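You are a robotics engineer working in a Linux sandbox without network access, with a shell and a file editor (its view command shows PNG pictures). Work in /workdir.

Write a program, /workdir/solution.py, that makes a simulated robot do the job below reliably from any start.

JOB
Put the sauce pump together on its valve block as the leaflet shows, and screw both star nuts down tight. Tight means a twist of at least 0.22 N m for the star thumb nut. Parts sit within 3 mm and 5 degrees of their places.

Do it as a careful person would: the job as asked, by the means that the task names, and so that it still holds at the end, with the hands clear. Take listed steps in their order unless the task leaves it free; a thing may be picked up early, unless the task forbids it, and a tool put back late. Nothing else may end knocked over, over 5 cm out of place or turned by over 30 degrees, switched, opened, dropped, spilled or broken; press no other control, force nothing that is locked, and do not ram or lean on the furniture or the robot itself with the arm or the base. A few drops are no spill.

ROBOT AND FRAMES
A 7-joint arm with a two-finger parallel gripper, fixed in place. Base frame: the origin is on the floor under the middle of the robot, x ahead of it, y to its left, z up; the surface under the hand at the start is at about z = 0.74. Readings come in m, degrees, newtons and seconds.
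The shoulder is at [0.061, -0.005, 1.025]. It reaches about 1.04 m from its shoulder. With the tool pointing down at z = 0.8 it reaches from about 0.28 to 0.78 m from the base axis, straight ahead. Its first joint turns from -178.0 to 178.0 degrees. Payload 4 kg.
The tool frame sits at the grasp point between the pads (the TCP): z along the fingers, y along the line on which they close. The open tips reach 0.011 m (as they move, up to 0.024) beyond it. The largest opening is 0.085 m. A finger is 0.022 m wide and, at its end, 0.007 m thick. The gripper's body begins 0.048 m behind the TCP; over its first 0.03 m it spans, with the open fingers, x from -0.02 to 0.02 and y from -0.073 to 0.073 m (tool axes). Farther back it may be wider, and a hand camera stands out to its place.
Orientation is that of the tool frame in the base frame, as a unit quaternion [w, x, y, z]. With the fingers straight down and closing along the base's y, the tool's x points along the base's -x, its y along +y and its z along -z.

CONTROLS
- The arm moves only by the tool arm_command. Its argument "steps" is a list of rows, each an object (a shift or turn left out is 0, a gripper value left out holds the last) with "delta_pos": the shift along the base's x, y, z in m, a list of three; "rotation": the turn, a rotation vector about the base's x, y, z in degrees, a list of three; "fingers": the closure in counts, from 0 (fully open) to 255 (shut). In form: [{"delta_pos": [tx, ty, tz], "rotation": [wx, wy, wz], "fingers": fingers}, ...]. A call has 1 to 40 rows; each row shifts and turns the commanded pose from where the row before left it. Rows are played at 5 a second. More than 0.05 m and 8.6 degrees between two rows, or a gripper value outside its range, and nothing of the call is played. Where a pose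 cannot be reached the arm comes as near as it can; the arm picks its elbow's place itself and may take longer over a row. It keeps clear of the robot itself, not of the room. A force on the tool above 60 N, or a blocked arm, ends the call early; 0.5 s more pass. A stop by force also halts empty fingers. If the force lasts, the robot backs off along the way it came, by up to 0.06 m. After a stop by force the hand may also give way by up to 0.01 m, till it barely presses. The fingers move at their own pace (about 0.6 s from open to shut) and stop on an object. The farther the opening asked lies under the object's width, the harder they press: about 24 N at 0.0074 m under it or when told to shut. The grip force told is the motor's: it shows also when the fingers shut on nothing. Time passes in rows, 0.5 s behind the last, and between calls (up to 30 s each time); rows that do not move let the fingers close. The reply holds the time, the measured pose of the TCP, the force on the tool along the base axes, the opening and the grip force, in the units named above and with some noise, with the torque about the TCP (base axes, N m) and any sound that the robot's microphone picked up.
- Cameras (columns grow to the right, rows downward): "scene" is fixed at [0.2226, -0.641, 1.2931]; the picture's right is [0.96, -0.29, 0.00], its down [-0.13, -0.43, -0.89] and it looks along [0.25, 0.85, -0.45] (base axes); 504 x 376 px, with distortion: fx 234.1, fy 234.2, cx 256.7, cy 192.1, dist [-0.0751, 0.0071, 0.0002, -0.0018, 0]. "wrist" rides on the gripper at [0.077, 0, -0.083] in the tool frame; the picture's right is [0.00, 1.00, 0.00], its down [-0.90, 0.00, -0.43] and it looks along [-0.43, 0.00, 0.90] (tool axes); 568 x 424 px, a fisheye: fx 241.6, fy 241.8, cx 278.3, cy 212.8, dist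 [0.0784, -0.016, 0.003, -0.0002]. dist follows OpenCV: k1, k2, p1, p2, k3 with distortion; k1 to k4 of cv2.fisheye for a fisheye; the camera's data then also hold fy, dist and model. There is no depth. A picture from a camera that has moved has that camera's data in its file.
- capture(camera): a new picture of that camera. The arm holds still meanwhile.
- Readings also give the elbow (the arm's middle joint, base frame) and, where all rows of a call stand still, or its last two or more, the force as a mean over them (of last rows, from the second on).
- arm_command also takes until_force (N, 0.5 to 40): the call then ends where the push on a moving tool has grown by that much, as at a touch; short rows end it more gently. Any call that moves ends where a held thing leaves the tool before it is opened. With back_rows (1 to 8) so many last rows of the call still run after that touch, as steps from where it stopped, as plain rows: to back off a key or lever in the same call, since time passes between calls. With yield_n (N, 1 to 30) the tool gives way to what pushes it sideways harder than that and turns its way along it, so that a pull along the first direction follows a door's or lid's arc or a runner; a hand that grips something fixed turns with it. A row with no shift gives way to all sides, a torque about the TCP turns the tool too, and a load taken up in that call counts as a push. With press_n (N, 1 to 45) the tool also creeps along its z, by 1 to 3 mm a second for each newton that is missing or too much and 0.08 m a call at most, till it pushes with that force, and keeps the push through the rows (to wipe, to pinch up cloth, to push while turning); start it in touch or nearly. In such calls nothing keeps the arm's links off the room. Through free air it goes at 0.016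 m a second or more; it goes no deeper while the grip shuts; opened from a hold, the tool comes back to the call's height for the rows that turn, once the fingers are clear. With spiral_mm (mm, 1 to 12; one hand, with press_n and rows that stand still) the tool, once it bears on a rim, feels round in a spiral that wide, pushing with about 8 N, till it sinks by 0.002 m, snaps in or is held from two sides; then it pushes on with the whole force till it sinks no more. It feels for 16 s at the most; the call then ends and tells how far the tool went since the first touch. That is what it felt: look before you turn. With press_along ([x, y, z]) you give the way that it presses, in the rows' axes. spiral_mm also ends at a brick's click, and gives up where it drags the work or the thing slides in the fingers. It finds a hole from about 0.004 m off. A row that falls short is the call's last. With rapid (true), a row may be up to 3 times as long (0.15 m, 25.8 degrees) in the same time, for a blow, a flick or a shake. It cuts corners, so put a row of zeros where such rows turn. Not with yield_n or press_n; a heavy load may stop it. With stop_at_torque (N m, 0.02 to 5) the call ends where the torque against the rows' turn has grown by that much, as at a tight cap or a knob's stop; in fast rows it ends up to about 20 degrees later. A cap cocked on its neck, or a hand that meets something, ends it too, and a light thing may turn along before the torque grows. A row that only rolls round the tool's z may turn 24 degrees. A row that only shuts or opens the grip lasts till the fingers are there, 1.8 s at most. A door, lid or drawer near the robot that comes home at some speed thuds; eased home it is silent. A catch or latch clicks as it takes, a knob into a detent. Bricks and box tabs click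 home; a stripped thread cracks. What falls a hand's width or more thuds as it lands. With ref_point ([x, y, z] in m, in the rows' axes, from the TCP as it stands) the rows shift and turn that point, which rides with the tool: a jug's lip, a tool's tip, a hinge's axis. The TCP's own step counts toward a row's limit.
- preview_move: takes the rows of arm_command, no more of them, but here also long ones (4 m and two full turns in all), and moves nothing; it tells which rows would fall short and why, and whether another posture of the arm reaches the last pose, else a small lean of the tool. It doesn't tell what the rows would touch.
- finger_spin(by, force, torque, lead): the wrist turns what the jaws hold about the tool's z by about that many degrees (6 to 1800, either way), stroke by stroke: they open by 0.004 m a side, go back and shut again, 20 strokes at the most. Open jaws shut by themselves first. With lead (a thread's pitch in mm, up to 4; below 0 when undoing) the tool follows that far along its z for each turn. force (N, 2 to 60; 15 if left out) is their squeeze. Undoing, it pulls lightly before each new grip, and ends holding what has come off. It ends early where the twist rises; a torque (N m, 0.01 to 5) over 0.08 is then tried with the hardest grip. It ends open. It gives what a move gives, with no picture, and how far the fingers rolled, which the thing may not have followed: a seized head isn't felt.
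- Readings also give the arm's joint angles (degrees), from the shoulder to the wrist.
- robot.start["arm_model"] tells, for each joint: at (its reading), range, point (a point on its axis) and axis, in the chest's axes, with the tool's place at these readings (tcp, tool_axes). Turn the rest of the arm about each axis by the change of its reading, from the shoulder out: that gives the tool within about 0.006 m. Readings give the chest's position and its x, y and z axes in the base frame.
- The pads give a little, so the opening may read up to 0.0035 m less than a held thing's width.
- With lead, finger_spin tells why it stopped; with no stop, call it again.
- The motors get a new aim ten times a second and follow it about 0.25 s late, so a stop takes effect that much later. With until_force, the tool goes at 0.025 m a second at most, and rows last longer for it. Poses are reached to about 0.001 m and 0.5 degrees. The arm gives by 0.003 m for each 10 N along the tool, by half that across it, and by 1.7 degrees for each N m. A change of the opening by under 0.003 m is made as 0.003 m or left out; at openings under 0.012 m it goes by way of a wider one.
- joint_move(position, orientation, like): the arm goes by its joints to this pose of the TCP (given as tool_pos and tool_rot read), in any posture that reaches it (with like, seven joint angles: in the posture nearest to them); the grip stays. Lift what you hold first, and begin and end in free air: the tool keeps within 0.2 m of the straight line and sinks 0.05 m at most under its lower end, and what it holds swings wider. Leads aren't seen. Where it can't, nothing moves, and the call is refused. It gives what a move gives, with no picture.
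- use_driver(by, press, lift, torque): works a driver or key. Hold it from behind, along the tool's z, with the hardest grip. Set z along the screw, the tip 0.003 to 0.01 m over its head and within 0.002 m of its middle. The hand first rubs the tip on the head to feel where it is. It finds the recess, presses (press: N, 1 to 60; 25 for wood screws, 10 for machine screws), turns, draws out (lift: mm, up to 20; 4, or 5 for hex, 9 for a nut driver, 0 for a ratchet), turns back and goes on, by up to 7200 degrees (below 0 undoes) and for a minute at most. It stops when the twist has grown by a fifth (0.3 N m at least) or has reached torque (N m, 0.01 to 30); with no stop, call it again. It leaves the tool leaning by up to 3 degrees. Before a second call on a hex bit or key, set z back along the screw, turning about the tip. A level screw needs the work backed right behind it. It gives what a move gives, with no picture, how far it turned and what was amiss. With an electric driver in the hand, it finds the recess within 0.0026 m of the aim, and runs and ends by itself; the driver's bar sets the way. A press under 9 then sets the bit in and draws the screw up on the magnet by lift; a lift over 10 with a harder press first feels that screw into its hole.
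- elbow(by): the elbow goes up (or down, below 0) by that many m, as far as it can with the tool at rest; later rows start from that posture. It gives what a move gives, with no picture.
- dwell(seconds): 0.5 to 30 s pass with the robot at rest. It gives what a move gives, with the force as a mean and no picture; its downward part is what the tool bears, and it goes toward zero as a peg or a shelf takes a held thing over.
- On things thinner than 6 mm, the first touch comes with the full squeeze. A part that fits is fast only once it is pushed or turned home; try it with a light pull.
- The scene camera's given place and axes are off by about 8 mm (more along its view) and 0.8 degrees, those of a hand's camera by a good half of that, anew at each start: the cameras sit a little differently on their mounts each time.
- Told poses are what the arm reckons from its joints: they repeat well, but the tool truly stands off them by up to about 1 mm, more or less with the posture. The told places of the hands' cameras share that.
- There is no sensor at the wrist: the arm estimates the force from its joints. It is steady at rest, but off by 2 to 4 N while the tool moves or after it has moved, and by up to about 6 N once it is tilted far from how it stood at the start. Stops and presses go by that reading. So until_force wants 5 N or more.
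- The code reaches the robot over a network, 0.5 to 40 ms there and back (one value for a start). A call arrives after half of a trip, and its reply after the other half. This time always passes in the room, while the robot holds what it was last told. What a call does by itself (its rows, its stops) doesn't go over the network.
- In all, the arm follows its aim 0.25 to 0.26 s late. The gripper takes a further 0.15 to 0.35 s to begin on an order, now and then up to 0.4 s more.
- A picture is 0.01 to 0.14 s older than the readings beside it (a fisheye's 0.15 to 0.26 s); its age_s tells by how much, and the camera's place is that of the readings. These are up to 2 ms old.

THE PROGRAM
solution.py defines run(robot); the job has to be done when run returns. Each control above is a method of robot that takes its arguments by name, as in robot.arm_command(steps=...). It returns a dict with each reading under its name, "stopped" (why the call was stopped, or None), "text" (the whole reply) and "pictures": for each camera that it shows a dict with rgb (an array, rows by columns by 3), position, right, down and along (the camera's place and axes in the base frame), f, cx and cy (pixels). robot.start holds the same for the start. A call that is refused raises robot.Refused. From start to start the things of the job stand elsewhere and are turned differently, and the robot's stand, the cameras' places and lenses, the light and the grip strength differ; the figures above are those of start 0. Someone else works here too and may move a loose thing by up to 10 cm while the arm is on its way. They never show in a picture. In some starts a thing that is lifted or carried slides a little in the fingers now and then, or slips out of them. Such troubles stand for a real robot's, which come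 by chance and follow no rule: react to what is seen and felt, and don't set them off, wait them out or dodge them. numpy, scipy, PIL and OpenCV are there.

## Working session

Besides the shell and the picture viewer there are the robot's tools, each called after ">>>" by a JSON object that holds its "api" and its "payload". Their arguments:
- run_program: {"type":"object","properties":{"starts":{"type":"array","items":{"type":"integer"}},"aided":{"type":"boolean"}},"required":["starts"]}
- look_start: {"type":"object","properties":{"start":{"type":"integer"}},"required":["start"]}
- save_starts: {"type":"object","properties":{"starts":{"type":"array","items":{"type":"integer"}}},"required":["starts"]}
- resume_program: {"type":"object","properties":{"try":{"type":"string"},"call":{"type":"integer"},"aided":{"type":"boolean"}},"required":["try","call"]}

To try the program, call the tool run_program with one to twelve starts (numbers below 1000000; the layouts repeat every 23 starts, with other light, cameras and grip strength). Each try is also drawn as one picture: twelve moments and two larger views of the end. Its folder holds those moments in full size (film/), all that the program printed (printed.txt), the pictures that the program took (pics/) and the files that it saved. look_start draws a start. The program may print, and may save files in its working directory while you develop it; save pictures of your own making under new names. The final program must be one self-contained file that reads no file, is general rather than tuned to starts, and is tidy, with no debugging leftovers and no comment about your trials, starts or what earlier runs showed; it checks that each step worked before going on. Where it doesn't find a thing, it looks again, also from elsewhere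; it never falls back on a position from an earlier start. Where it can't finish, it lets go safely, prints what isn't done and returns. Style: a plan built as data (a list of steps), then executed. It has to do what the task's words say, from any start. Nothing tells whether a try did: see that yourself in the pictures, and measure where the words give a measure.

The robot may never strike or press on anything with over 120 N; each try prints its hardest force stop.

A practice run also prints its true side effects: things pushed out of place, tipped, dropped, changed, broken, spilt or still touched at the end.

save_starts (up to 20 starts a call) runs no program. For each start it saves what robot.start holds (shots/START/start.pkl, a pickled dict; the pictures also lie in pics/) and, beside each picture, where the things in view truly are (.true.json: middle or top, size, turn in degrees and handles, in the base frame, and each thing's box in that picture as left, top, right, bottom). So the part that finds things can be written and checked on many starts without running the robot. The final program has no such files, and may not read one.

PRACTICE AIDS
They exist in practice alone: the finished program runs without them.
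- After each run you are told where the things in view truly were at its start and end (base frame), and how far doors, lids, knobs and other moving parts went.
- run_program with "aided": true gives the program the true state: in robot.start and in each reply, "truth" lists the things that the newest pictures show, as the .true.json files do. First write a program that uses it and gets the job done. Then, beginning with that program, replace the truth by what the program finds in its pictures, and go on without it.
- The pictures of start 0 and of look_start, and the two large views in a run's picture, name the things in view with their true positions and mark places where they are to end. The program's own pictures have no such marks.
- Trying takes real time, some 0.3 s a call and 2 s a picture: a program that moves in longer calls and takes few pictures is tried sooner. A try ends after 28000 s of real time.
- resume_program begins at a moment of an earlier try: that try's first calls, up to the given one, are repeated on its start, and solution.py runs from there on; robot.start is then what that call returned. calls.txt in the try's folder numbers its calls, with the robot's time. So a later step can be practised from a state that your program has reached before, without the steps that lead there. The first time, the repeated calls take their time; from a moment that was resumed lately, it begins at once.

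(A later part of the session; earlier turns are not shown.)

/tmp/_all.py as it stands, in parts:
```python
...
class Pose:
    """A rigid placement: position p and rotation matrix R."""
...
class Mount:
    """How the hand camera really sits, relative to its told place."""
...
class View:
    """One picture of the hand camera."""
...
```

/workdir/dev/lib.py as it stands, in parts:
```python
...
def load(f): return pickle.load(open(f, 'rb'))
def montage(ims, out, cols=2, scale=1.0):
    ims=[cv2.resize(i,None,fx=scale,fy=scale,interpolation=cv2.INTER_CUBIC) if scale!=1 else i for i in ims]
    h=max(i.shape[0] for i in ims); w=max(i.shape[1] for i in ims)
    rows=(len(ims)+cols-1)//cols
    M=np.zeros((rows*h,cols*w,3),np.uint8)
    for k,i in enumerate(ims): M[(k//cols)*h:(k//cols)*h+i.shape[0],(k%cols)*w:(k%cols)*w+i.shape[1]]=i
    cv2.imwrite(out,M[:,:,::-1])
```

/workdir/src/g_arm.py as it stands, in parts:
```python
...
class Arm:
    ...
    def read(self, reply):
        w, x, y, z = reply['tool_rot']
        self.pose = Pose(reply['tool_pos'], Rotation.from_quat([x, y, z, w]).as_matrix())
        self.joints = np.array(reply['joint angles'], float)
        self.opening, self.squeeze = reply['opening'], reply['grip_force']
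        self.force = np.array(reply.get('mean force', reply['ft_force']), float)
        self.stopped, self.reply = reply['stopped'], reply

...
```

```bash
cd /workdir && cat src/a_head.py src/b_solids.py src/c_shapes.py src/d_view.py
```

```text
import itertools
import math
from dataclasses import dataclass

import cv2
import numpy as np
from scipy.spatial.transform import Rotation

MM = 0.001
X, Y, Z = np.eye(3)


# ---------------------------------------------------------------- poses

def unit(v):
    v = np.asarray(v, float)
    return v / np.maximum(np.linalg.norm(v, axis=-1, keepdims=True), 1e-12)


def wrap(degrees):
    return (degrees + 180.0) % 360.0 - 180.0


def turn(axis, degrees):
    return Rotation.from_rotvec(unit(axis) * math.radians(degrees)).as_matrix()


def angle(a, b):
    return math.degrees(math.acos(np.clip(unit(a) @ unit(b), -1, 1)))


def swing(a, b):
    """The smallest rotation that takes direction a to direction b."""
    axis = np.cross(a, b)
    if np.linalg.norm(axis) < 1e-9:
        axis = np.cross(a, X if abs(unit(a)[0]) < 0.9 else Y)
    return turn(axis, angle(a, b))


def heading(v):
    return math.degrees(math.atan2(v[1], v[0]))


class Pose:
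    """A rigid placement: position p and rotation matrix R."""

    def __init__(self, p=(0, 0, 0), R=np.eye(3)):
        self.p, self.R = np.array(p, float), np.array(R, float)

    def __matmul__(self, other):
        return Pose(self.p + self.R @ other.p, self.R @ other.R)

    def inverse(self):
        return Pose(-self.p @ self.R, self.R.T)

    def out(self, points):
        return points @ self.R.T + self.p

    def into(self, points):
        return (points - self.p) @ self.R

    def shifted(self, by):
        return Pose(self.p + by, self.R)

    def nudged(self, twist):
        return Pose(self.p + twist[:3], Rotation.from_rotvec(twist[3:]).as_matrix() @ self.R)

    def twist_from(self, other):
        return np.r_[self.p - other.p, Rotation.from_matrix(self.R @ other.R.T).as_rotvec()]

    @property
    def axis(self):
        return self.R[:, 2]


# ---------------------------------------------------------------- solids

def spread(a, b, step):
    n = max(2, round(abs(b - a) / step + 0.01))
    return a + (b - a) * (np.arange(n) + 0.5) / n


def circle(x, y, z, radius, step):
    a = spread(0, 2 * math.pi, min(step / radius, 0.6))
    ring = np.stack([np.cos(a), np.sin(a), 0 * a], 1)
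    return ring * radius + [x, y, z], np.cross(Z, ring)


def segment(a, b, step):
    a, b = np.asarray(a, float), np.asarray(b, float)
    along = spread(0, 1, step / np.linalg.norm(b - a))[:, None]
    return a + along * (b - a), np.tile(unit(b - a), (len(along), 1))


def slab(origin, ray, low, high):
    ray = np.where(np.abs(ray) < 1e-9, 1e-9, ray)
    a, b = (low - origin) / ray, (high - origin) / ray
    return np.minimum(a, b), np.maximum(a, b)


def chord(offset, ray, radius):
    a = np.maximum((ray * ray).sum(-1), 1e-12)
    middle = -(offset * ray).sum(-1) / a
    half = np.sqrt(np.maximum(middle**2 - ((offset * offset).sum(-1) - radius**2) / a, 0))
    return middle - half, middle + half


class Rod:
    """An upright cylinder, given in mm. `shows` names its visible edges: top, bottom, sides."""

    def __init__(self, diameter, bottom, top, x=0.0, y=0.0, shows='tbs'):
        self.radius, self.bottom, self.top = diameter * MM / 2, bottom * MM, top * MM
        self.centre, self.shows = np.array([x, y]) * MM, shows

    def edges(self, step):
        return [circle(*self.centre, z, self.radius, step)
                for z, letter in ((self.top, 't'), (self.bottom, 'b')) if letter in self.shows]

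    def flanks(self, eye, step):
        if 's' not in self.shows:
            return []
        to_eye = eye[:2] - self.centre
        facing = math.atan2(to_eye[1], to_eye[0])
        half = math.acos(min(self.radius / max(np.hypot(*to_eye), 1e-6), 1))
        feet = [self.centre + self.radius * np.array([math.cos(a), math.sin(a)])
                for a in (facing - half, facing + half)]
        return [segment([*foot, self.bottom], [*foot, self.top], step) for foot in feet]

    def crossing(self, origin, ray, grow):
        a, b = chord(origin[:, :2] - self.centre, ray[:, :2], self.radius + grow)
        c, d = slab(origin[:, 2], ray[:, 2], self.bottom - grow, self.top + grow)
        return np.maximum(a, c), np.minimum(b, d)

    def skin(self, step):
        wall = [(self.radius, z) for z in np.linspace(self.bottom, self.top, 2 + int((self.top - self.bottom) / step))]
        caps = [(r, z) for r in spread(0, self.radius, step) for z in (self.bottom, self.top)]
        return np.vstack([circle(*self.centre, z, r, step)[0] for r, z in wall + caps])


class Box:
    """A cuboid given by its x, y and z ranges in mm; `shows` may name its top, bottom and side edges."""

    def __init__(self, x, y, z, shows='tbs', pose=Pose()):
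        self.low, self.high = np.sort(np.array([x, y, z], float) * MM).T
        self.shows, self.pose = shows, pose

    def edges(self, step):
        (x0, y0, z0), (x1, y1, z1) = self.low, self.high
        corners = [(x0, y0), (x1, y0), (x1, y1), (x0, y1)]
        ends = [((*a, z), (*b, z)) for z, letter in ((z1, 't'), (z0, 'b')) if letter in self.shows
                for a, b in zip(corners, corners[1:] + corners[:1])]
        ends += [((*a, z0), (*a, z1)) for a in corners if 's' in self.shows]
        return [segment(*self.pose.out(np.array(pair)), step) for pair in ends]

    def flanks(self, eye, step):
        return []

    def crossing(self, origin, ray, grow):
        a, b = slab(self.pose.into(origin), ray @ self.pose.R, self.low - grow, self.high + grow)
        return a.max(1), b.min(1)

    def skin(self, step):
        ticks = [np.linspace(a, b, 2 + int((b - a) / step)) for a, b in zip(self.low, self.high)]
        faces = [np.stack(np.meshgrid(*[t[[0, -1]] if i == k else t for i, t in enumerate(ticks)]), -1)
                 for k in range(3)]
        return self.pose.out(np.vstack([face.reshape(-1, 3) for face in faces]))


class Sphere:
    def __init__(self, diameter):
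        self.radius = diameter * MM / 2

    def edges(self, step):
        return []

    def flanks(self, eye, step):
        sine = self.radius / np.linalg.norm(eye)
        points, tangents = circle(0, 0, self.radius * sine, self.radius, step)
        R = swing(Z, eye)
        return [((points * [math.sqrt(1 - sine**2), math.sqrt(1 - sine**2), 1]) @ R.T, tangents @ R.T)]

    def crossing(self, origin, ray, grow):
        return chord(origin, ray, self.radius + grow)

    def skin(self, step):
        return self.radius * unit(Box((-9, 9), (-9, 9), (-9, 9)).skin(step))


class Star(Rod):
    """A six-lobed knob with a lobe along x."""

    def __init__(self, diameter, waist, bottom, top):
        super().__init__(diameter, bottom, top, shows='tb')
        self.depth = (diameter - waist) * MM / 2

    def edges(self, step):
        a = spread(0, 2 * math.pi, math.pi / 24)
        radius = self.radius - self.depth * (1 - np.cos(6 * a)) / 2
        rim = np.stack([radius * np.cos(a), radius * np.sin(a), 0 * a], 1)
        tangents = unit(np.roll(rim, -1, 0) - np.roll(rim, 1, 0))
        return [(rim + z * Z, tangents) for z in (self.top, self.bottom)]

    def crossing(self, origin, ray, grow):
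        a, b = chord(origin[:, :2], ray[:, :2], self.radius + grow - (self.depth if grow <= 0 else 0))
        c, d = slab(origin[:, 2], ray[:, 2], self.bottom - grow, self.top + grow)
        return np.maximum(a, c), np.minimum(b, d)


class Shape:
    """A union of solids with holes bored into them."""

    def __init__(self, solids, holes=(), step=2 * MM):
        self.solids, self.holes, self.step = solids, holes, step
        self.edges = [edge for piece in (*solids, *holes) for edge in piece.edges(step)]
        self.skin = np.vstack([solid.skin(max(2 * MM, step / 2)) for solid in solids])
        self.reach = np.linalg.norm(self.skin, axis=1).max()

    def outline(self, eye):
        """Points and tangents of all edges as seen from eye, hidden ones included."""
        lines = self.edges + [line for solid in self.solids for line in solid.flanks(eye, self.step)]
        return np.vstack([line[0] for line in lines]), np.vstack([line[1] for line in lines])

    def hides(self, points, eye, grow=-0.1 * MM):
        """Which of the points cannot be seen from eye for this shape."""
        ray, far = unit(eye - points), np.linalg.norm(eye - points, axis=1)
        gaps = [hole.crossing(points, ray, -grow) for hole in self.holes]
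        hidden = np.zeros(len(points), bool)
        for solid in self.solids:
            near, end = solid.crossing(points, ray, grow)
            near, end = np.maximum(near, 0), np.minimum(end, far)
            inside = end - near
            for a, b in gaps:
                inside -= np.maximum(np.minimum(b, end) - np.maximum(a, near), 0)
            hidden |= inside > 0.1 * MM
        return hidden


# ---------------------------------------------------------------- the hand and the parts (mm)

def tip_depth(opening):
    """How far the fingertips reach beyond the TCP; they swing outward on parallel links."""
    return math.sqrt(0.0575**2 - (opening / 2 - 0.0057)**2) - 0.033


def link(a, b, width, thickness):
    a, b = np.array([0, *a]), np.array([0, *b])
    return Box((-width / 2, width / 2), (-thickness / 2, thickness / 2), (0, np.linalg.norm(b - a)), '',
               Pose(a * MM, swing(Z, b - a)))


def finger_solids(opening):
    half, tip = opening / 2 / MM, tip_depth(opening) / MM
    knuckle = (62 - 7 * (1 - half / 42.5)**2, tip - 100 + 7 * (1 - half / 42.5))
    solids = []
    for s in (1, -1):
        solids += [Box((-11, 11), (s * half, s * (half + 7)), (tip - 37.5, tip), ''),
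                   Box((-8, 8), (s * (half + 7), s * (half + 13)), (tip - 42, tip - 6), ''),
                   Box((-14, 14), (s * (half + 1), s * (half + 18)), (tip - 52, tip - 39), ''),
                   Box((-14, 14), (s * (half + 18), s * (half + 31)), (tip - 57, tip - 44), ''),
                   link((s * (half + 25), tip - 51), (s * knuckle[0], knuckle[1]), 28, 13),
                   link((s * 13, -78), (s * (half + 7.5), tip - 45), 39, 12),
                   link((s * 31, -84), (s * (knuckle[0] + 5), knuckle[1]), 28, 14)]
    return solids


PALM = [Box((-15, 15), (-21, 21), (-70, -49), ''), Box((-17, 17), (-36, 36), (-80, -62), ''),
        Box((-17, 17), (-43, 43), (-104, -72), '')]
WRIST = [Rod(78, -180, -102, shows=''), Rod(84, -350, -180, shows=''),
         Box((-57, -28), (-18, 18), (-121, -81), ''),
         Box((62, 100), (-15, 15), (-118, -78), ''), Box((35, 65), (-8, 8), (-130, -102), ''),
         Box((30, 84), (-47, 47), (-172, -138), '')]


# ---------------------------------------------------------------- pictures

class Mount:
    """How the hand camera really sits, relative to its told place."""

    def __init__(self):
        self.error = Pose()


class View:
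    """One picture of the hand camera."""

    def __init__(self, picture, mount, tool, opening):
        self.rgb = np.ascontiguousarray(picture['rgb'][:, :, :3])
        self.smooth = cv2.GaussianBlur(self.rgb.astype(np.float32), (0, 0), 0.6)
        axes = np.stack([picture['right'], picture['down'], picture['along']], 1)
        self.told = Pose(picture['position'], Rotation.from_matrix(axes).as_matrix())
        self.mount, self.tool, self.opening = mount, tool, opening
        self.slack = np.zeros(3)
        self.focal = np.array([picture['f'], picture.get('fy', picture['f'])])
        self.centre = np.array([picture['cx'], picture['cy']])
        self.size = np.array(self.rgb.shape[1::-1])
        self.lens = np.array(picture.get('dist', np.zeros(4)), float)[:4]
        self.hand = Shape(finger_solids(opening) + PALM, step=40 * MM)

    @property
    def pose(self):
        return (self.told @ self.mount.error).shifted(self.slack)

    def bend(self, theta):
        t = theta * theta
        return theta * (1 + t * (self.lens[0] + t * (self.lens[1] + t * (self.lens[2] + t * self.lens[3]))))

    def project(self, points):
        c = self.pose.into(points)
        off = np.maximum(np.hypot(c[..., 0], c[..., 1]), 1e-9)
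        theta = np.minimum(np.arctan2(off, c[..., 2]), 1.6)
        return c[..., :2] * (self.bend(theta) / off)[..., None] * self.focal + self.centre

    def rays(self, pixels):
        flat = (np.asarray(pixels, float) - self.centre) / self.focal
        table = np.linspace(0, 1.6, 400)
        theta = np.interp(np.linalg.norm(flat, axis=-1), self.bend(table), table)[..., None]
        return np.concatenate([unit(flat) * np.sin(theta), np.cos(theta)], -1) @ self.pose.R.T

    def onto(self, pixels, z):
        rays, eye = self.rays(pixels), self.pose.p
        return eye + rays * ((z - eye[2]) / np.minimum(rays[..., 2], -1e-3))[..., None]

    def frames(self, pixels, border=4):
        """Whether pixels lie inside the picture and inside the lens's circle."""
        inside = np.all((pixels >= border) & (pixels <= self.size - 1 - border), -1)
        return inside & (np.linalg.norm(pixels - self.centre, axis=-1) < self.size[0] / 2 - 8 - border)

    def behind_hand(self, points, grow=2 * MM):
        return self.hand.hides(self.tool.into(points), self.tool.into(self.pose.p), grow)

    def sample(self, image, pixels):
        flat = pixels.reshape(-1, 2).astype(np.float32)
        count = len(flat)
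        flat = np.vstack([flat, np.zeros((-count % 1024, 2), np.float32)]).reshape(-1, 1024, 2)
        values = cv2.remap(image, flat, None, cv2.INTER_LINEAR, borderMode=cv2.BORDER_REPLICATE)
        return values.reshape(-1, *image.shape[2:])[:count].reshape(pixels.shape[:-1] + image.shape[2:])


def visible_edges(thing, view, others=()):
    """The thing's edge points that this view shows: own coordinates, pixels and image normals."""
    eye = view.pose.p
    points, tangents = thing.shape.outline(thing.pose.into(eye))
    world = thing.pose.out(points)
    pixels = view.project(world)
    keep = np.flatnonzero(view.frames(pixels))
    if len(keep):
        keep = keep[~thing.shape.hides(points[keep], thing.pose.into(eye))]
        keep = keep[~view.behind_hand(world[keep])]
    sight = unit(thing.pose.p - eye)
    for other in others:
        aside = np.linalg.norm(np.cross(other.pose.p - eye, sight))
        if other is not thing and len(keep) and aside < other.shape.reach + thing.shape.reach:
            keep = keep[~other.shape.hides(other.pose.into(world[keep]), other.pose.into(eye))]
    along = view.project(world[keep] + 1e-4 * tangents[keep] @ thing.pose.R.T) - pixels[keep]
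    length = np.linalg.norm(along, axis=1) * 1e4 * thing.shape.step
    return keep, points[keep], pixels[keep], unit(along)[:, ::-1] * [1, -1], length


def find_edges(view, image, pixels, normals, reach):
    """For each edge point, the offset along its normal to the best step in the image, and that step's size."""
    offsets = np.arange(-reach - 1, reach + 1.01, 0.5)
    line = pixels[:, None] + offsets[:, None] * normals[:, None]
    side = (normals[:, ::-1] * [1, -1])[:, None]
    profile = (view.sample(image, line) + view.sample(image, line + side) + view.sample(image, line - side)) / 3
    step = profile[:, 2:] - profile[:, :-2]
    step = np.sqrt((step * step).reshape(len(pixels), len(offsets) - 2, -1).mean(2))
    left, middle, right = step[:, :-2], step[:, 1:-1], step[:, 2:]
    offsets = offsets[2:-2]
    merit = np.where((middle >= left) & (middle > right), middle, 0) * np.exp(-0.7 * (offsets / reach)**2)
    rows, best = np.arange(len(pixels)), merit.argmax(1)
    left, middle, right = left[rows, best], middle[rows, best], right[rows, best]
    fraction = np.clip((left - right) / np.minimum(left - 2 * middle + right, -1e-6) / 2, -0.5, 0.5)
    return offsets[best] + fraction / 2, np.where(merit[rows, best] > 0, middle, 0)
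```

```bash
cd /workdir && cat src/g_arm.py /tmp/survey.py dev/wrap.py dev/lib.py dev/geo.py dev/show.py
```

```text
# ---------------------------------------------------------------- the arm

class Trouble(Exception):
    """A step did not go as planned."""


class Chain:
    """Forward and inverse kinematics from the robot's own arm model."""

    def __init__(self, start):
        model = start['arm_model']
        chest, frame = np.array(start['chest position']), np.array(start['chest axes'])
        self.at, self.limits = np.array(model['at']), np.array(model['range'])
        self.points = chest + np.array(model['point']) @ frame
        self.axes = unit(np.array(model['axis']) @ frame)
        self.tool = Pose(chest + np.array(model['tcp']) @ frame,
                         Rotation.from_matrix((np.array(model['tool_axes']) @ frame).T).as_matrix())
        self.shoulder = np.array([*self.points[0, :2], self.points[1, 2]])
        self.upper = np.linalg.norm(self.points[3] - self.points[1])
        self.fore = np.linalg.norm(self.points[5] - self.points[3])
        self.hand = np.linalg.norm(self.tool.p - self.points[5])

    def forward(self, q):
        """Tool positions and rotations, joint points and joint axes for rows of joint angles."""
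        R, t = np.tile(np.eye(3), (len(q), 1, 1)), np.zeros((len(q), 3))
        points, axes = [], []
        for j in range(7):
            points.append(R @ self.points[j] + t)
            axes.append(R @ self.axes[j])
            K = np.cross(np.eye(3), self.axes[j])
            a = np.radians(q[:, j] - self.at[j])[:, None, None]
            R = R @ (np.eye(3) + np.sin(a) * K + (1 - np.cos(a)) * (K @ K))
            t = points[-1] - R @ self.points[j]
        return R @ self.tool.p + t, R @ self.tool.R, np.stack(points, 1), np.stack(axes, 1)

    def span(self, bend):
        return math.sqrt(self.upper**2 + self.fore**2 + 2 * self.upper * self.fore * math.cos(math.radians(bend)))

    def inverse(self, poses):
        """Elbow-up joint angles for the poses, and how many degrees each stays off the joint limits."""
        p, R = np.array([pose.p for pose in poses]), np.array([pose.R for pose in poses])
        wrist = p - self.hand * R[:, :, 2] - self.shoulder
        cosine = ((wrist * wrist).sum(1) - self.upper**2 - self.fore**2) / (2 * self.upper * self.fore)
        bend = np.arccos(np.clip(cosine, -1, 1))
        q = np.zeros((len(p), 7))
        q[:, 0] = np.arctan2(wrist[:, 1], wrist[:, 0])
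        q[:, 1] = (np.arctan2(np.hypot(wrist[:, 0], wrist[:, 1]), wrist[:, 2])
                   - np.arctan2(self.fore * np.sin(bend), self.upper + self.fore * np.cos(bend)))
        q[:, 3] = bend
        _, straight, _, axes = self.forward(np.degrees(q))
        frame = np.stack([np.cross(axes[:, 4], axes[:, 5]), axes[:, 5], -axes[:, 4]], 2)
        rest = frame.transpose(0, 2, 1) @ R @ straight.transpose(0, 2, 1) @ frame
        q[:, 4] = -np.arctan2(rest[:, 1, 2], rest[:, 0, 2])
        q[:, 5] = np.arccos(np.clip(rest[:, 2, 2], -1, 1))
        q[:, 6] = -np.arctan2(rest[:, 2, 1], -rest[:, 2, 0])
        q = np.degrees(q)
        room = np.minimum(q - self.limits[:, 0], self.limits[:, 1] - q)
        room[:, 3] = np.minimum(room[:, 3] + 4, q[:, 3] - 10)
        room[:, 5] = np.minimum(room[:, 5], q[:, 5] - 8)
        return q, room.min(1)

    def within_reach(self, pose):
        """The pose, drawn in or pushed out level until the arm can take it."""
        wrist = pose.p - self.hand * pose.axis - self.shoulder
        level = np.hypot(*wrist[:2])
        low, high = (math.sqrt(max(self.span(bend)**2 - wrist[2]**2, 0.01)) for bend in (142, 15))
        return pose.shifted(wrist * [1, 1, 0] * (np.clip(level, low, high) / level - 1))

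    def outward(self, point):
        return unit((point - self.shoulder) * [1, 1, 0])


def between(a, b, shift=0.045, degrees=8.0):
    """Poses from a (left out) to b, in steps no longer than given."""
    twist = b.twist_from(a)
    n = max(1, math.ceil(np.linalg.norm(twist[:3]) / shift),
            math.ceil(math.degrees(np.linalg.norm(twist[3:])) / degrees))
    return [a.nudged(twist * k / n) for k in range(1, n + 1)]


def pointing_down(side):
    """The tool's rotation with the fingers down and the camera towards `side` (a heading in degrees)."""
    return turn(Z, side) @ np.diag([1.0, -1.0, -1.0])


class Arm:
    """Sends moves and keeps the commanded pose (`aim`) and the newest readings."""

    WIDEST = 0.0853

    def __init__(self, robot):
        self.robot, self.chain = robot, Chain(robot.start)
        self.read(robot.start)
        self.aim = self.pose
        self.asked = self.opening

    def read(self, reply):
        w, x, y, z = reply['tool_rot']
        self.pose = Pose(reply['tool_pos'], Rotation.from_quat([x, y, z, w]).as_matrix())
        self.joints = np.array(reply['joint angles'], float)
        self.opening, self.squeeze = reply['opening'], reply['grip_force']
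        self.force = np.array(reply.get('mean force', reply['ft_force']), float)
        self.stopped, self.reply = reply['stopped'], reply

    def call(self, control, **arguments):
        try:
            self.read(getattr(self.robot, control)(**arguments))
        except self.robot.Refused as refusal:
            raise Trouble(f'{control} was refused: {refusal}')

    def counts(self, opening):
        self.asked = opening
        return int(np.clip(round(255 * (1 - opening / self.WIDEST)), 0, 255))

    def play(self, poses, opening=None, **options):
        """Runs through the poses, one row each; tells whether it got to the last."""
        for first in range(0, len(poses), 40):
            path = [self.aim] + poses[first:first + 40]
            twists = [b.twist_from(a) for a, b in zip(path, path[1:])]
            rows = [{'delta_pos': t[:3].round(6).tolist(), 'rotation': np.degrees(t[3:]).round(4).tolist()}
                    for t in twists]
            if opening is not None and first == 0:
                rows[0]['fingers'] = self.counts(opening)
            self.call('arm_command', steps=rows, **options)
            self.aim = path[-1]
            if self.stopped or self.lag() > 8 * MM:
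                way = unit(path[-1].p - path[0].p)
                straight = self.stopped and "on the row's line" in self.stopped and 'until_force' in options
                self.aim = self.aim.shifted(way * (way @ (self.pose.p - self.aim.p))) if straight else self.pose
                return False
        return True

    def lag(self):
        twist = self.pose.twist_from(self.aim)
        return np.linalg.norm(twist[:3]) + 0.1 * np.linalg.norm(twist[3:])

    def line(self, goal, shift=0.045, **options):
        return self.play(between(self.aim, goal, shift), **options)

    def rest(self, rows=1):
        self.play([self.aim] * rows)

    def grip(self, opening):
        self.play([self.aim], opening)

    def settle(self):
        """Takes out what is left between the commanded and the reached pose in free air."""
        goal = self.aim
        for _ in range(2):
            if self.lag() < 2.2 * MM:
                break
            self.rest()
            if self.lag() >= 2.2 * MM:
                self.aim = self.pose
                self.play(between(self.aim, goal) + [goal])

    def repose(self, goal):
        """Goes to the goal by the joints, into the elbow-up posture."""
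        x, y, z, w = Rotation.from_matrix(goal.R).as_quat().tolist()
        self.call('joint_move', position=goal.p.tolist(), orientation=[w, x, y, z],
                  like=np.clip(self.chain.inverse([goal])[0][0], *self.chain.limits.T).tolist())
        self.aim = self.pose if self.stopped else goal
        return not self.stopped

    def route(self, goal, level):
        """Rows up to the level, across at that level as the joints would go, and down to the goal."""
        ends = np.array([self.joints, self.chain.inverse([goal])[0][0]])
        share = np.linspace(0, 1, 61)[:, None]
        p, R, _, _ = self.chain.forward(ends[0] + share * (ends[1] - ends[0]))
        first, last = self.aim.twist_from(Pose(p[0], R[0])), goal.twist_from(Pose(p[-1], R[-1]))
        across = [Pose(*pair).nudged((1 - s) * first + s * last) for *pair, s in zip(p, R, share[:, 0])]
        heights = np.linspace(max(level, self.aim.p[2]), max(level, goal.p[2]), len(across))
        across = [Pose([*pose.p[:2], z], pose.R) for pose, z in zip(across, heights)]
        fine = between(self.aim, across[0], 0.01) + across + between(across[-1], goal, 0.01)
        fine = [self.aim] + [self.chain.within_reach(pose) for pose in fine[:-1]] + [goal]
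        rows = [self.aim]
        for corner, beyond in zip(fine[1:], fine[2:] + [None]):
            bends = beyond is None or len(between(rows[-1], beyond)) > 1
            if bends or np.linalg.norm(np.cross(corner.p - rows[-1].p, unit(beyond.p - rows[-1].p))) > 3 * MM:
                rows += between(rows[-1], corner)
        return rows[1:]

    def picture(self, mount):
        return View(self.robot.capture(camera='wrist')['pictures']['wrist'], mount, self.pose, self.opening)


def greens(view):
    r, g, b = view.smooth.transpose(2, 0, 1)
    return (g > 1.15 * r) & (g > 1.05 * b) & (g > 50)
def run(robot):
    arm = Arm(robot); mount = Mount(); ch = arm.chain
    views = [View(robot.start['pictures']['wrist'], mount, arm.pose, arm.opening)]
    stations = []
    for row, (radius, side, lean, pitch) in enumerate([(0.68, 90, 15, 20), (0.38, -90, 0, 30)]):
        for az in range(-120, 121, pitch):
            out = turn(Z, az) @ X
            stations.append((row, az, Pose([*(ch.shoulder + radius * out)[:2], 1.04], turn(np.cross(out, Z), lean) @ pointing_down(az + side)), radius))
    seen = np.zeros((0, 3)); row = 0; az = None
    while True:
        v = views[-1]
        px = np.argwhere(cv2.erode(greens(v).astype(np.uint8), np.ones((5, 5)))[::4, ::4])[:, ::-1] * 4
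        seen = np.vstack([seen, v.onto(px, 0.74)])
        todo = [s for s in stations if len(seen) and (np.linalg.norm(seen[:, :2] - s[2].p[:2], axis=1) < 0.07).sum() > 5]
        if not todo: break
        s = min(todo, key=lambda s: (s[0] != row, s[1] if az is None else abs(s[1] - az)))
        stations.remove(s); row, az = s[:2]
        ok = arm.play(arm.route(s[2], 1.04) + [s[2]] * 2)
        print(row, az, ok, arm.stopped, '%.1f' % (arm.lag() * 1000), arm.joints, ch.inverse([s[2]])[0][0].round(), arm.reply['time_s'])
        if not ok: arm.repose(s[2]); arm.rest()
        views.append(arm.picture(mount))


# ---- development wrapper (not part of the final program)
import pickle as _pickle, sys as _sys, time as _time, traceback as _tb
class _Recorder:
    def __init__(s, robot):
        s._r = robot; s.start = robot.start; s.Refused = robot.Refused; s._f = open('rec.pkl', 'wb'); s.n = 0; s.t0 = _time.time(); s.spent = {}
        s._save('start', {}, robot.start)
    def _save(s, name, kw, rep):
        rep = dict(rep)
        if rep.get('pictures'):
            rep['pictures'] = {k: {**v, 'rgb': cv2.imencode('.png', v['rgb'])[1]} for k, v in rep['pictures'].items() if k == 'wrist'}
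        _pickle.dump((name, kw, rep), s._f); s._f.flush()
    def __getattr__(s, name):
        def call(**kw):
            t = _time.time(); s.n += 1
            try: rep = getattr(s._r, name)(**kw)
            except s.Refused as e:
                s._save(name, kw, {'refused': str(e)}); raise
            s.spent[name] = s.spent.get(name, 0) + _time.time() - t
            s._save(name, kw, rep); return rep
        return call
_run = run
def run(robot):
    global REC
    out = _sys.stdout; _sys.stdout = open('log.txt', 'w', buffering=1)
    np.set_printoptions(suppress=True, precision=4, linewidth=200)
    REC = _Recorder(robot)
    try: _run(REC)
    except Exception:
        print(_tb.format_exc()); print('CRASH', _tb.format_exc()[-300:], file=out)
    print('real %.0f cpu %.0f' % (_time.time() - REC.t0, _time.process_time()), {k: round(v) for k, v in REC.spent.items()}, 't0 %.0f' % REC.t0)
    _sys.stdout.close(); _sys.stdout = out
import glob, pickle, sys, os, time, json
_src = ''.join(open(f).read() for f in sorted(glob.glob('/workdir/src/*.py')))
open('/tmp/_all.py','w').write(_src)
exec(compile(_src, '/tmp/_all.py', 'exec'))
np.set_printoptions(suppress=True, precision=4, linewidth=200)
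def load(f): return pickle.load(open(f, 'rb'))
def montage(ims, out, cols=2, scale=1.0):
    ims=[cv2.resize(i,None,fx=scale,fy=scale,interpolation=cv2.INTER_CUBIC) if scale!=1 else i for i in ims]
    h=max(i.shape[0] for i in ims); w=max(i.shape[1] for i in ims)
    rows=(len(ims)+cols-1)//cols
    M=np.zeros((rows*h,cols*w,3),np.uint8)
    for k,i in enumerate(ims): M[(k//cols)*h:(k//cols)*h+i.shape[0],(k%cols)*w:(k%cols)*w+i.shape[1]]=i
    cv2.imwrite(out,M[:,:,::-1])
exec(open('/workdir/dev/lib.py').read())
class T0:
    def __init__(s, name, build, params, pose, free, sig):
        s.name=name; s.build=build; s.params=dict(params); s.pose=pose; s.free=free; s.sig=np.array(sig,float); s.shape=build(**s.params); s.pose0=pose
def getviews(files, mount):
    V=[]
    for f in files:
        d=load(f); v=View(d['pic'],mount,Pose(d['p'],d['R']),d['opening']); v.name=os.path.basename(f)[:-4]; V.append(v)
    return V
def joint(things, views, mount, reaches, slack=0.4*MM, maxd=0.33, shape_free=True):
    for L in reaches:
        idx={}; n=6
        for v in views: idx[id(v)]=n; n+=3
        for t in things: idx[id(t)]=n; n+=6+len(t.free)
        H=np.zeros((n,n)); b=np.zeros(n); stats={}
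        for t in things:
            alt=[t.build(**{**t.params,k:t.params[k]+1e-3}) for k in t.free]
            for v in views:
                if np.linalg.norm(v.pose.p-t.pose.p)>maxd+ (0.1 if t.shape.reach>0.1 else 0): continue
                keep,P,uv,N,ln=visible_edges(t,v,things)
                if len(keep)<8: continue
                off,st=find_edges(v,v.smooth,uv,N,L)
                w=np.clip(st/10,0,1)**2*np.clip(ln/3,0,1)/(1+(off/(0.3*L))**2)/0.5**2
                W=t.pose.out(P)
                g=np.stack([((v.project(W+1e-5*e)-uv)*N).sum(1)/1e-5 for e in np.eye(3)],1)
                J=np.zeros((len(P),n)); c=v.pose
                J[:,0:3]=-g@v.told.R; J[:,3:6]=-np.cross(W-c.p,g)@v.told.R
                i=idx[id(v)]; J[:,i:i+3]=-g
                i=idx[id(t)]; J[:,i:i+3]=g; J[:,i+3:i+6]=np.cross(W-t.pose.p,g)
                for k,a in enumerate(alt):
                    P2=a.outline(t.pose.into(c.p))[0][keep]
                    J[:,i+6+k]=(((P2-P)@t.pose.R.T)*g).sum(1)/1e-3
                H+=J.T@(J*w[:,None]); b+=J.T@(w*off)
                s=stats.setdefault(t.name,[0,0,0]); s[0]+=(w*off**2).sum(); s[1]+=w.sum(); s[2]+=len(w)
        def prior(i,sig,cur):
            for k,(s_,c_) in enumerate(zip(sig,cur)): H[i+k,i+k]+=1/s_**2; b[i+k]-=c_/s_**2
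        prior(0,[5*MM]*3+[0.01]*3,mount.error.twist_from(Pose()))
        for v in views: prior(idx[id(v)],[slack]*3,v.slack)
        for t in things:
            prior(idx[id(t)],t.sig,t.pose.twist_from(t.pose0)); prior(idx[id(t)]+6,[2 if shape_free else 1e-5]*len(t.free),[0]*len(t.free))
        x=np.linalg.solve(H,b)
        mount.error=mount.error.nudged(x[:6])
        for v in views: v.slack=v.slack+x[idx[id(v)]:][:3]
        for t in things:
            i=idx[id(t)]; t.pose=t.pose.nudged(x[i:i+6])
            for k,key in enumerate(t.free): t.params[key]+=x[i+6+k]
            t.shape=t.build(**t.params)
    print('mount',mount.error.twist_from(Pose())*[1000,1000,1000,57.3,57.3,57.3],'slack rms',np.std([v.slack for v in views],0)*1000)
    for t in things:
        s=stats.get(t.name,[0,1,1])
        print(t.name,t.pose.p,'yaw %.2f tilt %.2f'%(heading(t.pose.R[:,0]),angle(t.pose.axis,Z)),{k:round(float(t.params[k]),2) for k in t.free},'rms %.2f w %.2f'%(math.sqrt(s[0]/s[1]),s[1]/s[2]/4))
def draw(v,things,scale=3,crop=None):
    im=cv2.resize(v.rgb,None,fx=scale,fy=scale,interpolation=cv2.INTER_CUBIC)
    for t in things:
        keep,P,uv,N,ln=visible_edges(t,v,things)
        for p in uv: cv2.circle(im,tuple(np.round(((p+.5)*scale-.5)*8).astype(int)),6,(255,0,255),-1,cv2.LINE_AA,3)
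    if crop is not None:
        c=v.project(np.array(crop[0],float)); r=crop[1]
        x,y=[int(np.clip(c[k]-r[k],0,v.size[k]-2*r[k])*scale) for k in (0,1)]
        im=im[y:y+int(2*r[1]*scale),x:x+int(2*r[0]*scale)]
    return im
FLAT=[.05,.05,1e-4,1e-5,1e-5,1e-4]; FLATY=[.05,.05,1e-4,1e-5,1e-5,1]
def at(x,y,z,yaw=0): return Pose([x,y,z],turn(Z,yaw))
ball=lambda d:Shape([Sphere(d)],step=1.5*MM)
ring=lambda d,i,h:Shape([Rod(d,-h/2,h/2,shows='tb')],[Rod(i,-h/2,h/2,shows='tb')])
cyl=lambda d,i,h:Shape([Rod(d,0,h)],[Rod(i,0,h,shows='t')])
pis=lambda d,h,o0,o1,rd,top:Shape([Rod(d,0,h),Rod(d+0.01,o0,o1,shows='tb'),Rod(rd,h,top)])
yoke=lambda L,W,H,a,b,da,db:Shape([Box((-L/2,L/2),(-W/2,W/2),(0,H))],[Rod(da,0,H,x,shows='t') for x in (-a,0,a)]+[Rod(db,0,H,x,shows='t') for x in (-b,b)])
nut=lambda d,w,z0,z1,hub:Shape([Star(d,w,z0,z1),Rod(hub,0,z0,shows='bs')])
import sys, pickle, numpy as np, cv2
def load(f):
    return pickle.load(open(f,'rb'))
def montage(ims, out, cols=2, scale=1.5):
    ims=[cv2.resize(i,None,fx=scale,fy=scale,interpolation=cv2.INTER_CUBIC) for i in ims]
    h=max(i.shape[0] for i in ims); w=max(i.shape[1] for i in ims)
    rows=(len(ims)+cols-1)//cols
    M=np.zeros((rows*h,cols*w,3),np.uint8)
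    for k,i in enumerate(ims): M[(k//cols)*h:(k//cols)*h+i.shape[0],(k%cols)*w:(k%cols)*w+i.shape[1]]=i
    cv2.imwrite(out,M[:,:,::-1])
if __name__=='__main__':
    out=sys.argv[1]; cols=int(sys.argv[2]); sc=float(sys.argv[3])
    ims=[]
    for f in sys.argv[4:]:
        im=load(f)['pic']['rgb'] if f.endswith('pkl') else cv2.imread(f)[:,:,::-1]
        im=np.ascontiguousarray(im).copy(); cv2.putText(im,f.split('/')[-1][:-4],(3,14),0,0.5,(255,255,0),1)
        ims.append(im)
    montage(ims,out,cols,sc)
```

```bash
cd /workdir && cat >> dev/lib.py <<'EOF'
def records(d):
    out=[]
    with open(d+'/rec.pkl','rb') as f:
        while True:
            try: r=pickle.load(f)
            except Exception: break
            for p in (r[2].get('pictures') or {}).values():
                if p['rgb'].ndim<3: p['rgb']=cv2.imdecode(p['rgb'],cv2.IMREAD_UNCHANGED)
            out.append(r)
    return out
def rpose(rep):
    w,x,y,z=rep['tool_rot']; return Pose(rep['tool_pos'],Rotation.from_quat([x,y,z,w]).as_matrix())
def recviews(d,mount=None):
    mount=mount or Mount(); V=[]
    for name,kw,rep in records(d):
        if rep.get('pictures') and 'wrist' in rep['pictures']:
            v=View(rep['pictures']['wrist'],mount,rpose(rep),rep['opening']); v.truth=rep.get('truth'); V.append(v)
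    return V
EOF
cat > /tmp/a.py <<'EOF'
exec(open('/workdir/dev/lib.py').read())
for s in (23,43):
    V=recviews('runs/007_start%d'%s)
    montage([v.rgb for v in V],'view/s%d.png'%s,cols=3,scale=1)
print(V[1].truth)
EOF
python3 /tmp/a.py; cat runs/007_start43/log.txt
```

```text
0 -40 True None 1.7 [-27.4  44.2  33.9  47.9 -26.   78.2 102.1] [-40.  43.   0.  46.  -0.  76.  90.] 6.5
0 -20 True None 1.5 [ -8.8  43.7  29.8  47.8 -23.1  77.5 100.8] [-20.  43.   0.  46.  -0.  76.  90.] 8.7
0 0 True None 1.5 [  9.6  43.5  25.4  47.1 -19.4  77.5  99. ] [ 0. 43.  0. 46. -0. 76. 90.] 10.8
0 20 True None 1.5 [ 28.1  43.1  21.3  47.  -16.3  77.   97.3] [20. 43.  0. 46. -0. 76. 90.] 13.0
0 60 True None 1.1 [ 65.7  42.9  15.1  46.8 -11.6  76.4  95.4] [60. 43.  0. 46. -0. 76. 90.] 16.3
1 30 True None 1.5 [ 82.8  19.1  71.6  97.3 -18.7  77.2 -67.6] [ 30.  11.   0.  96.   0.  74. -90.] 23.2
1 0 True None 1.5 [ 55.9  22.1  78.6  97.5 -22.3  78.8 -63.7] [  0.  11.   0.  96.   0.  74. -90.] 25.2
1 -30 True None 0.8 [ 27.2  24.6  82.9  97.4 -24.9  80.2 -60.6] [-30.  11.   0.  96.   0.  74. -90.] 27.1
real 22 cpu 1 {'arm_command': 11, 'capture': 11} t0 1798152691Traceback (most recent call last):
  File "/tmp/a.py", line 3, in <module>
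    V=recviews('runs/007_start%d'%s)
  File "<string>", line 30, in recviews
  File "<string>", line 25, in rpose
KeyError: 'tool_rot'
```

View /workdir/view/s23.png

```text
The path /workdir/view/s23.png does not exist. Please provide a valid path.
```

View /workdir/view/s43.png

```text
The path /workdir/view/s43.png does not exist. Please provide a valid path.
```

```bash
cd /workdir && cat > /tmp/a.py <<'EOF'
exec(open('/workdir/dev/lib.py').read())
R=records('runs/007_start23')
for n,kw,rep in R[:4]: print(n,list(rep.keys()))
print(R[2][2]['text'])
print({k:v for k,v in R[2][2]['pictures']['wrist'].items() if k!='rgb'})
EOF
python3 /tmp/a.py
```

```text
start ['stopped', 'text', 'time_s', 'tool_pos', 'tool_rot', 'ft_force', 'wrist_torque', 'opening', 'grip_force', 'joint angles', 'elbow', 'chest position', 'chest axes', 'truth', 'pictures', 'arm_model']
arm_command ['stopped', 'text', 'time_s', 'tool_pos', 'tool_rot', 'ft_force', 'wrist_torque', 'opening', 'grip_force', 'joint angles', 'elbow', "joints allow a turn about the tool's z of", 'chest position', 'chest axes', 'truth', 'pictures']
arm_command ['stopped', 'text', 'time_s', 'tool_pos', 'tool_rot', 'ft_force', 'mean force', 'wrist_torque', 'opening', 'grip_force', 'joint angles', 'elbow', "joints allow a turn about the tool's z of", 'chest position', 'chest axes', 'truth', 'pictures']
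capture ['stopped', 'text', 'taken', 'truth', 'pictures']
time_s: 10.1
tool_pos: [0.5809, -0.4375, 1.0387]
tool_rot: [0.119, 0.9, 0.417, 0.055]
ft_force: [-1.8, 1.3, -0.9]
mean force: [-1.5, 1.07, -0.58]
wrist_torque: [-0.35, -0.13, -0.17]
opening: 0.0852
grip_force: 0.0
joint angles: [-55.2, 48.8, -45.8, 45.3, 36.9, 80.9, 74.0]
elbow: [0.2329, -0.2622, 1.3059]
joints allow a turn about the tool's z of: [270.0, -110.0]
chest position: [0.0001, 0.0, 1.0248]
chest axes: [[1.0, 0.0, 0.0], [0.0, 1.0, 0.0], [0.0, 0.0, 1.0]]Traceback (most recent call last):
  File "/tmp/a.py", line 5, in <module>
    print({k:v for k,v in R[2][2]['pictures']['wrist'].items() if k!='rgb'})
                          ~~~~~~~~~~~~~~~~~~~^^^^^^^^^
KeyError: 'wrist'
```

```bash
cd /workdir && python3 - <<'EOF'
import re
s=open('dev/lib.py').read()
s=s.replace("""        if rep.get('pictures') and 'wrist' in rep['pictures']:
            v=View(rep['pictures']['wrist'],mount,rpose(rep),rep['opening']); v.truth""","""        if 'tool_rot' in rep: last=rep
        if rep.get('pictures') and 'wrist' in rep['pictures']:
            v=View(rep['pictures']['wrist'],mount,rpose(last),last['opening']); v.truth""")
open('dev/lib.py','w').write(s)
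EOF
cat > /tmp/a.py <<'EOF'
exec(open('/workdir/dev/lib.py').read())
for s in (23,43):
    V=recviews('runs/007_start%d'%s)
    montage([v.rgb for v in V],'view/s%d.png'%s,cols=3,scale=1)
print(V[1].truth)
EOF
python3 /tmp/a.py
```

```text
[{'name': 'valve ball', 'centre': [0.409, 0.441, 0.751], 'size': [0.022, 0.022, 0.022], 'yaw': -125.0, 'tilt': 0, 'foot_top_z': [0.74, 0.762]}, {'name': 'seal ring', 'centre': [0.543, 0.545, 0.76], 'size': [0.039, 0.039, 0.005], 'yaw': 90.0, 'tilt': 0, 'foot_top_z': [0.758, 0.763]}, {'name': 'pump cylinder', 'centre': [0.438, 0.245, 0.775], 'size': [0.04, 0.04, 0.07], 'yaw': -147.0, 'tilt': 0, 'foot_top_z': [0.74, 0.81]}, {'name': 'piston', 'centre': [0.452, 0.101, 0.784], 'size': [0.031, 0.031, 0.089], 'yaw': 171.0, 'tilt': 0, 'foot_top_z': [0.74, 0.829]}, {'name': 'valve ball', 'centre': [0.76, 0.606, 0.751], 'size': [0.022, 0.022, 0.022], 'yaw': -38.0, 'tilt': 0, 'foot_top_z': [0.74, 0.762]}, {'name': 'seal ring', 'centre': [0.543, 0.47, 0.76], 'size': [0.039, 0.039, 0.005], 'yaw': 90.0, 'tilt': 0, 'foot_top_z': [0.758, 0.763]}, {'name': 'pump cylinder', 'centre': [0.704, 0.205, 0.775], 'size': [0.04, 0.04, 0.07], 'yaw': -27.0, 'tilt': 0, 'foot_top_z': [0.74, 0.81]}, {'name': 'piston', 'centre': [0.494, 0.153, 0.784], 'size': [0.031, 0.031, 0.089], 'yaw': -82.0, 'tilt': 0, 'foot_top_z': [0.74, 0.829]}, {'name': 'valve ball', 'centre': [0.799, 0.54, 0.751], 'size': [0.022, 0.022, 0.022], 'yaw': -142.0, 'tilt': 0, 'foot_top_z': [0.74, 0.762]}, {'name': 'seal ring', 'centre': [0.543, 0.395, 0.76], 'size': [0.039, 0.039, 0.005], 'yaw': 90.0, 'tilt': 0, 'foot_top_z': [0.758, 0.763]}, {'name': 'pump cylinder', 'centre': [0.754, 0.295, 0.775], 'size': [0.04, 0.04, 0.07], 'yaw': 35.0, 'tilt': 0, 'foot_top_z': [0.74, 0.81]}, {'name': 'piston',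 'centre': [0.372, -0.077, 0.784], 'size': [0.031, 0.031, 0.089], 'yaw': -128.0, 'tilt': 0, 'foot_top_z': [0.74, 0.829]}, {'name': 'yoke bar', 'centre': [0.73, -0.049, 0.747], 'size': [0.248, 0.046, 0.014], 'yaw': -84.0, 'tilt': 0, 'foot_top_z': [0.74, 0.754]}, {'name': 'star thumb nut', 'centre': [0.73, -0.291, 0.75], 'size': [0.034, 0.029, 0.02], 'yaw': 26.0, 'tilt': 0, 'foot_top_z': [0.74, 0.76]}, {'name': 'star thumb nut', 'centre': [0.389, 0.053, 0.75], 'size': [0.034, 0.029, 0.02], 'yaw': -94.0, 'tilt': 0, 'foot_top_z': [0.74, 0.76]}, {'name': 'piston drain board', 'centre': [0.555, -0.13, 0.75], 'size': [0.26, 0.26, 0.02], 'yaw': -90.0, 'tilt': 0, 'foot_top_z': [0.74, 0.76]}]
```

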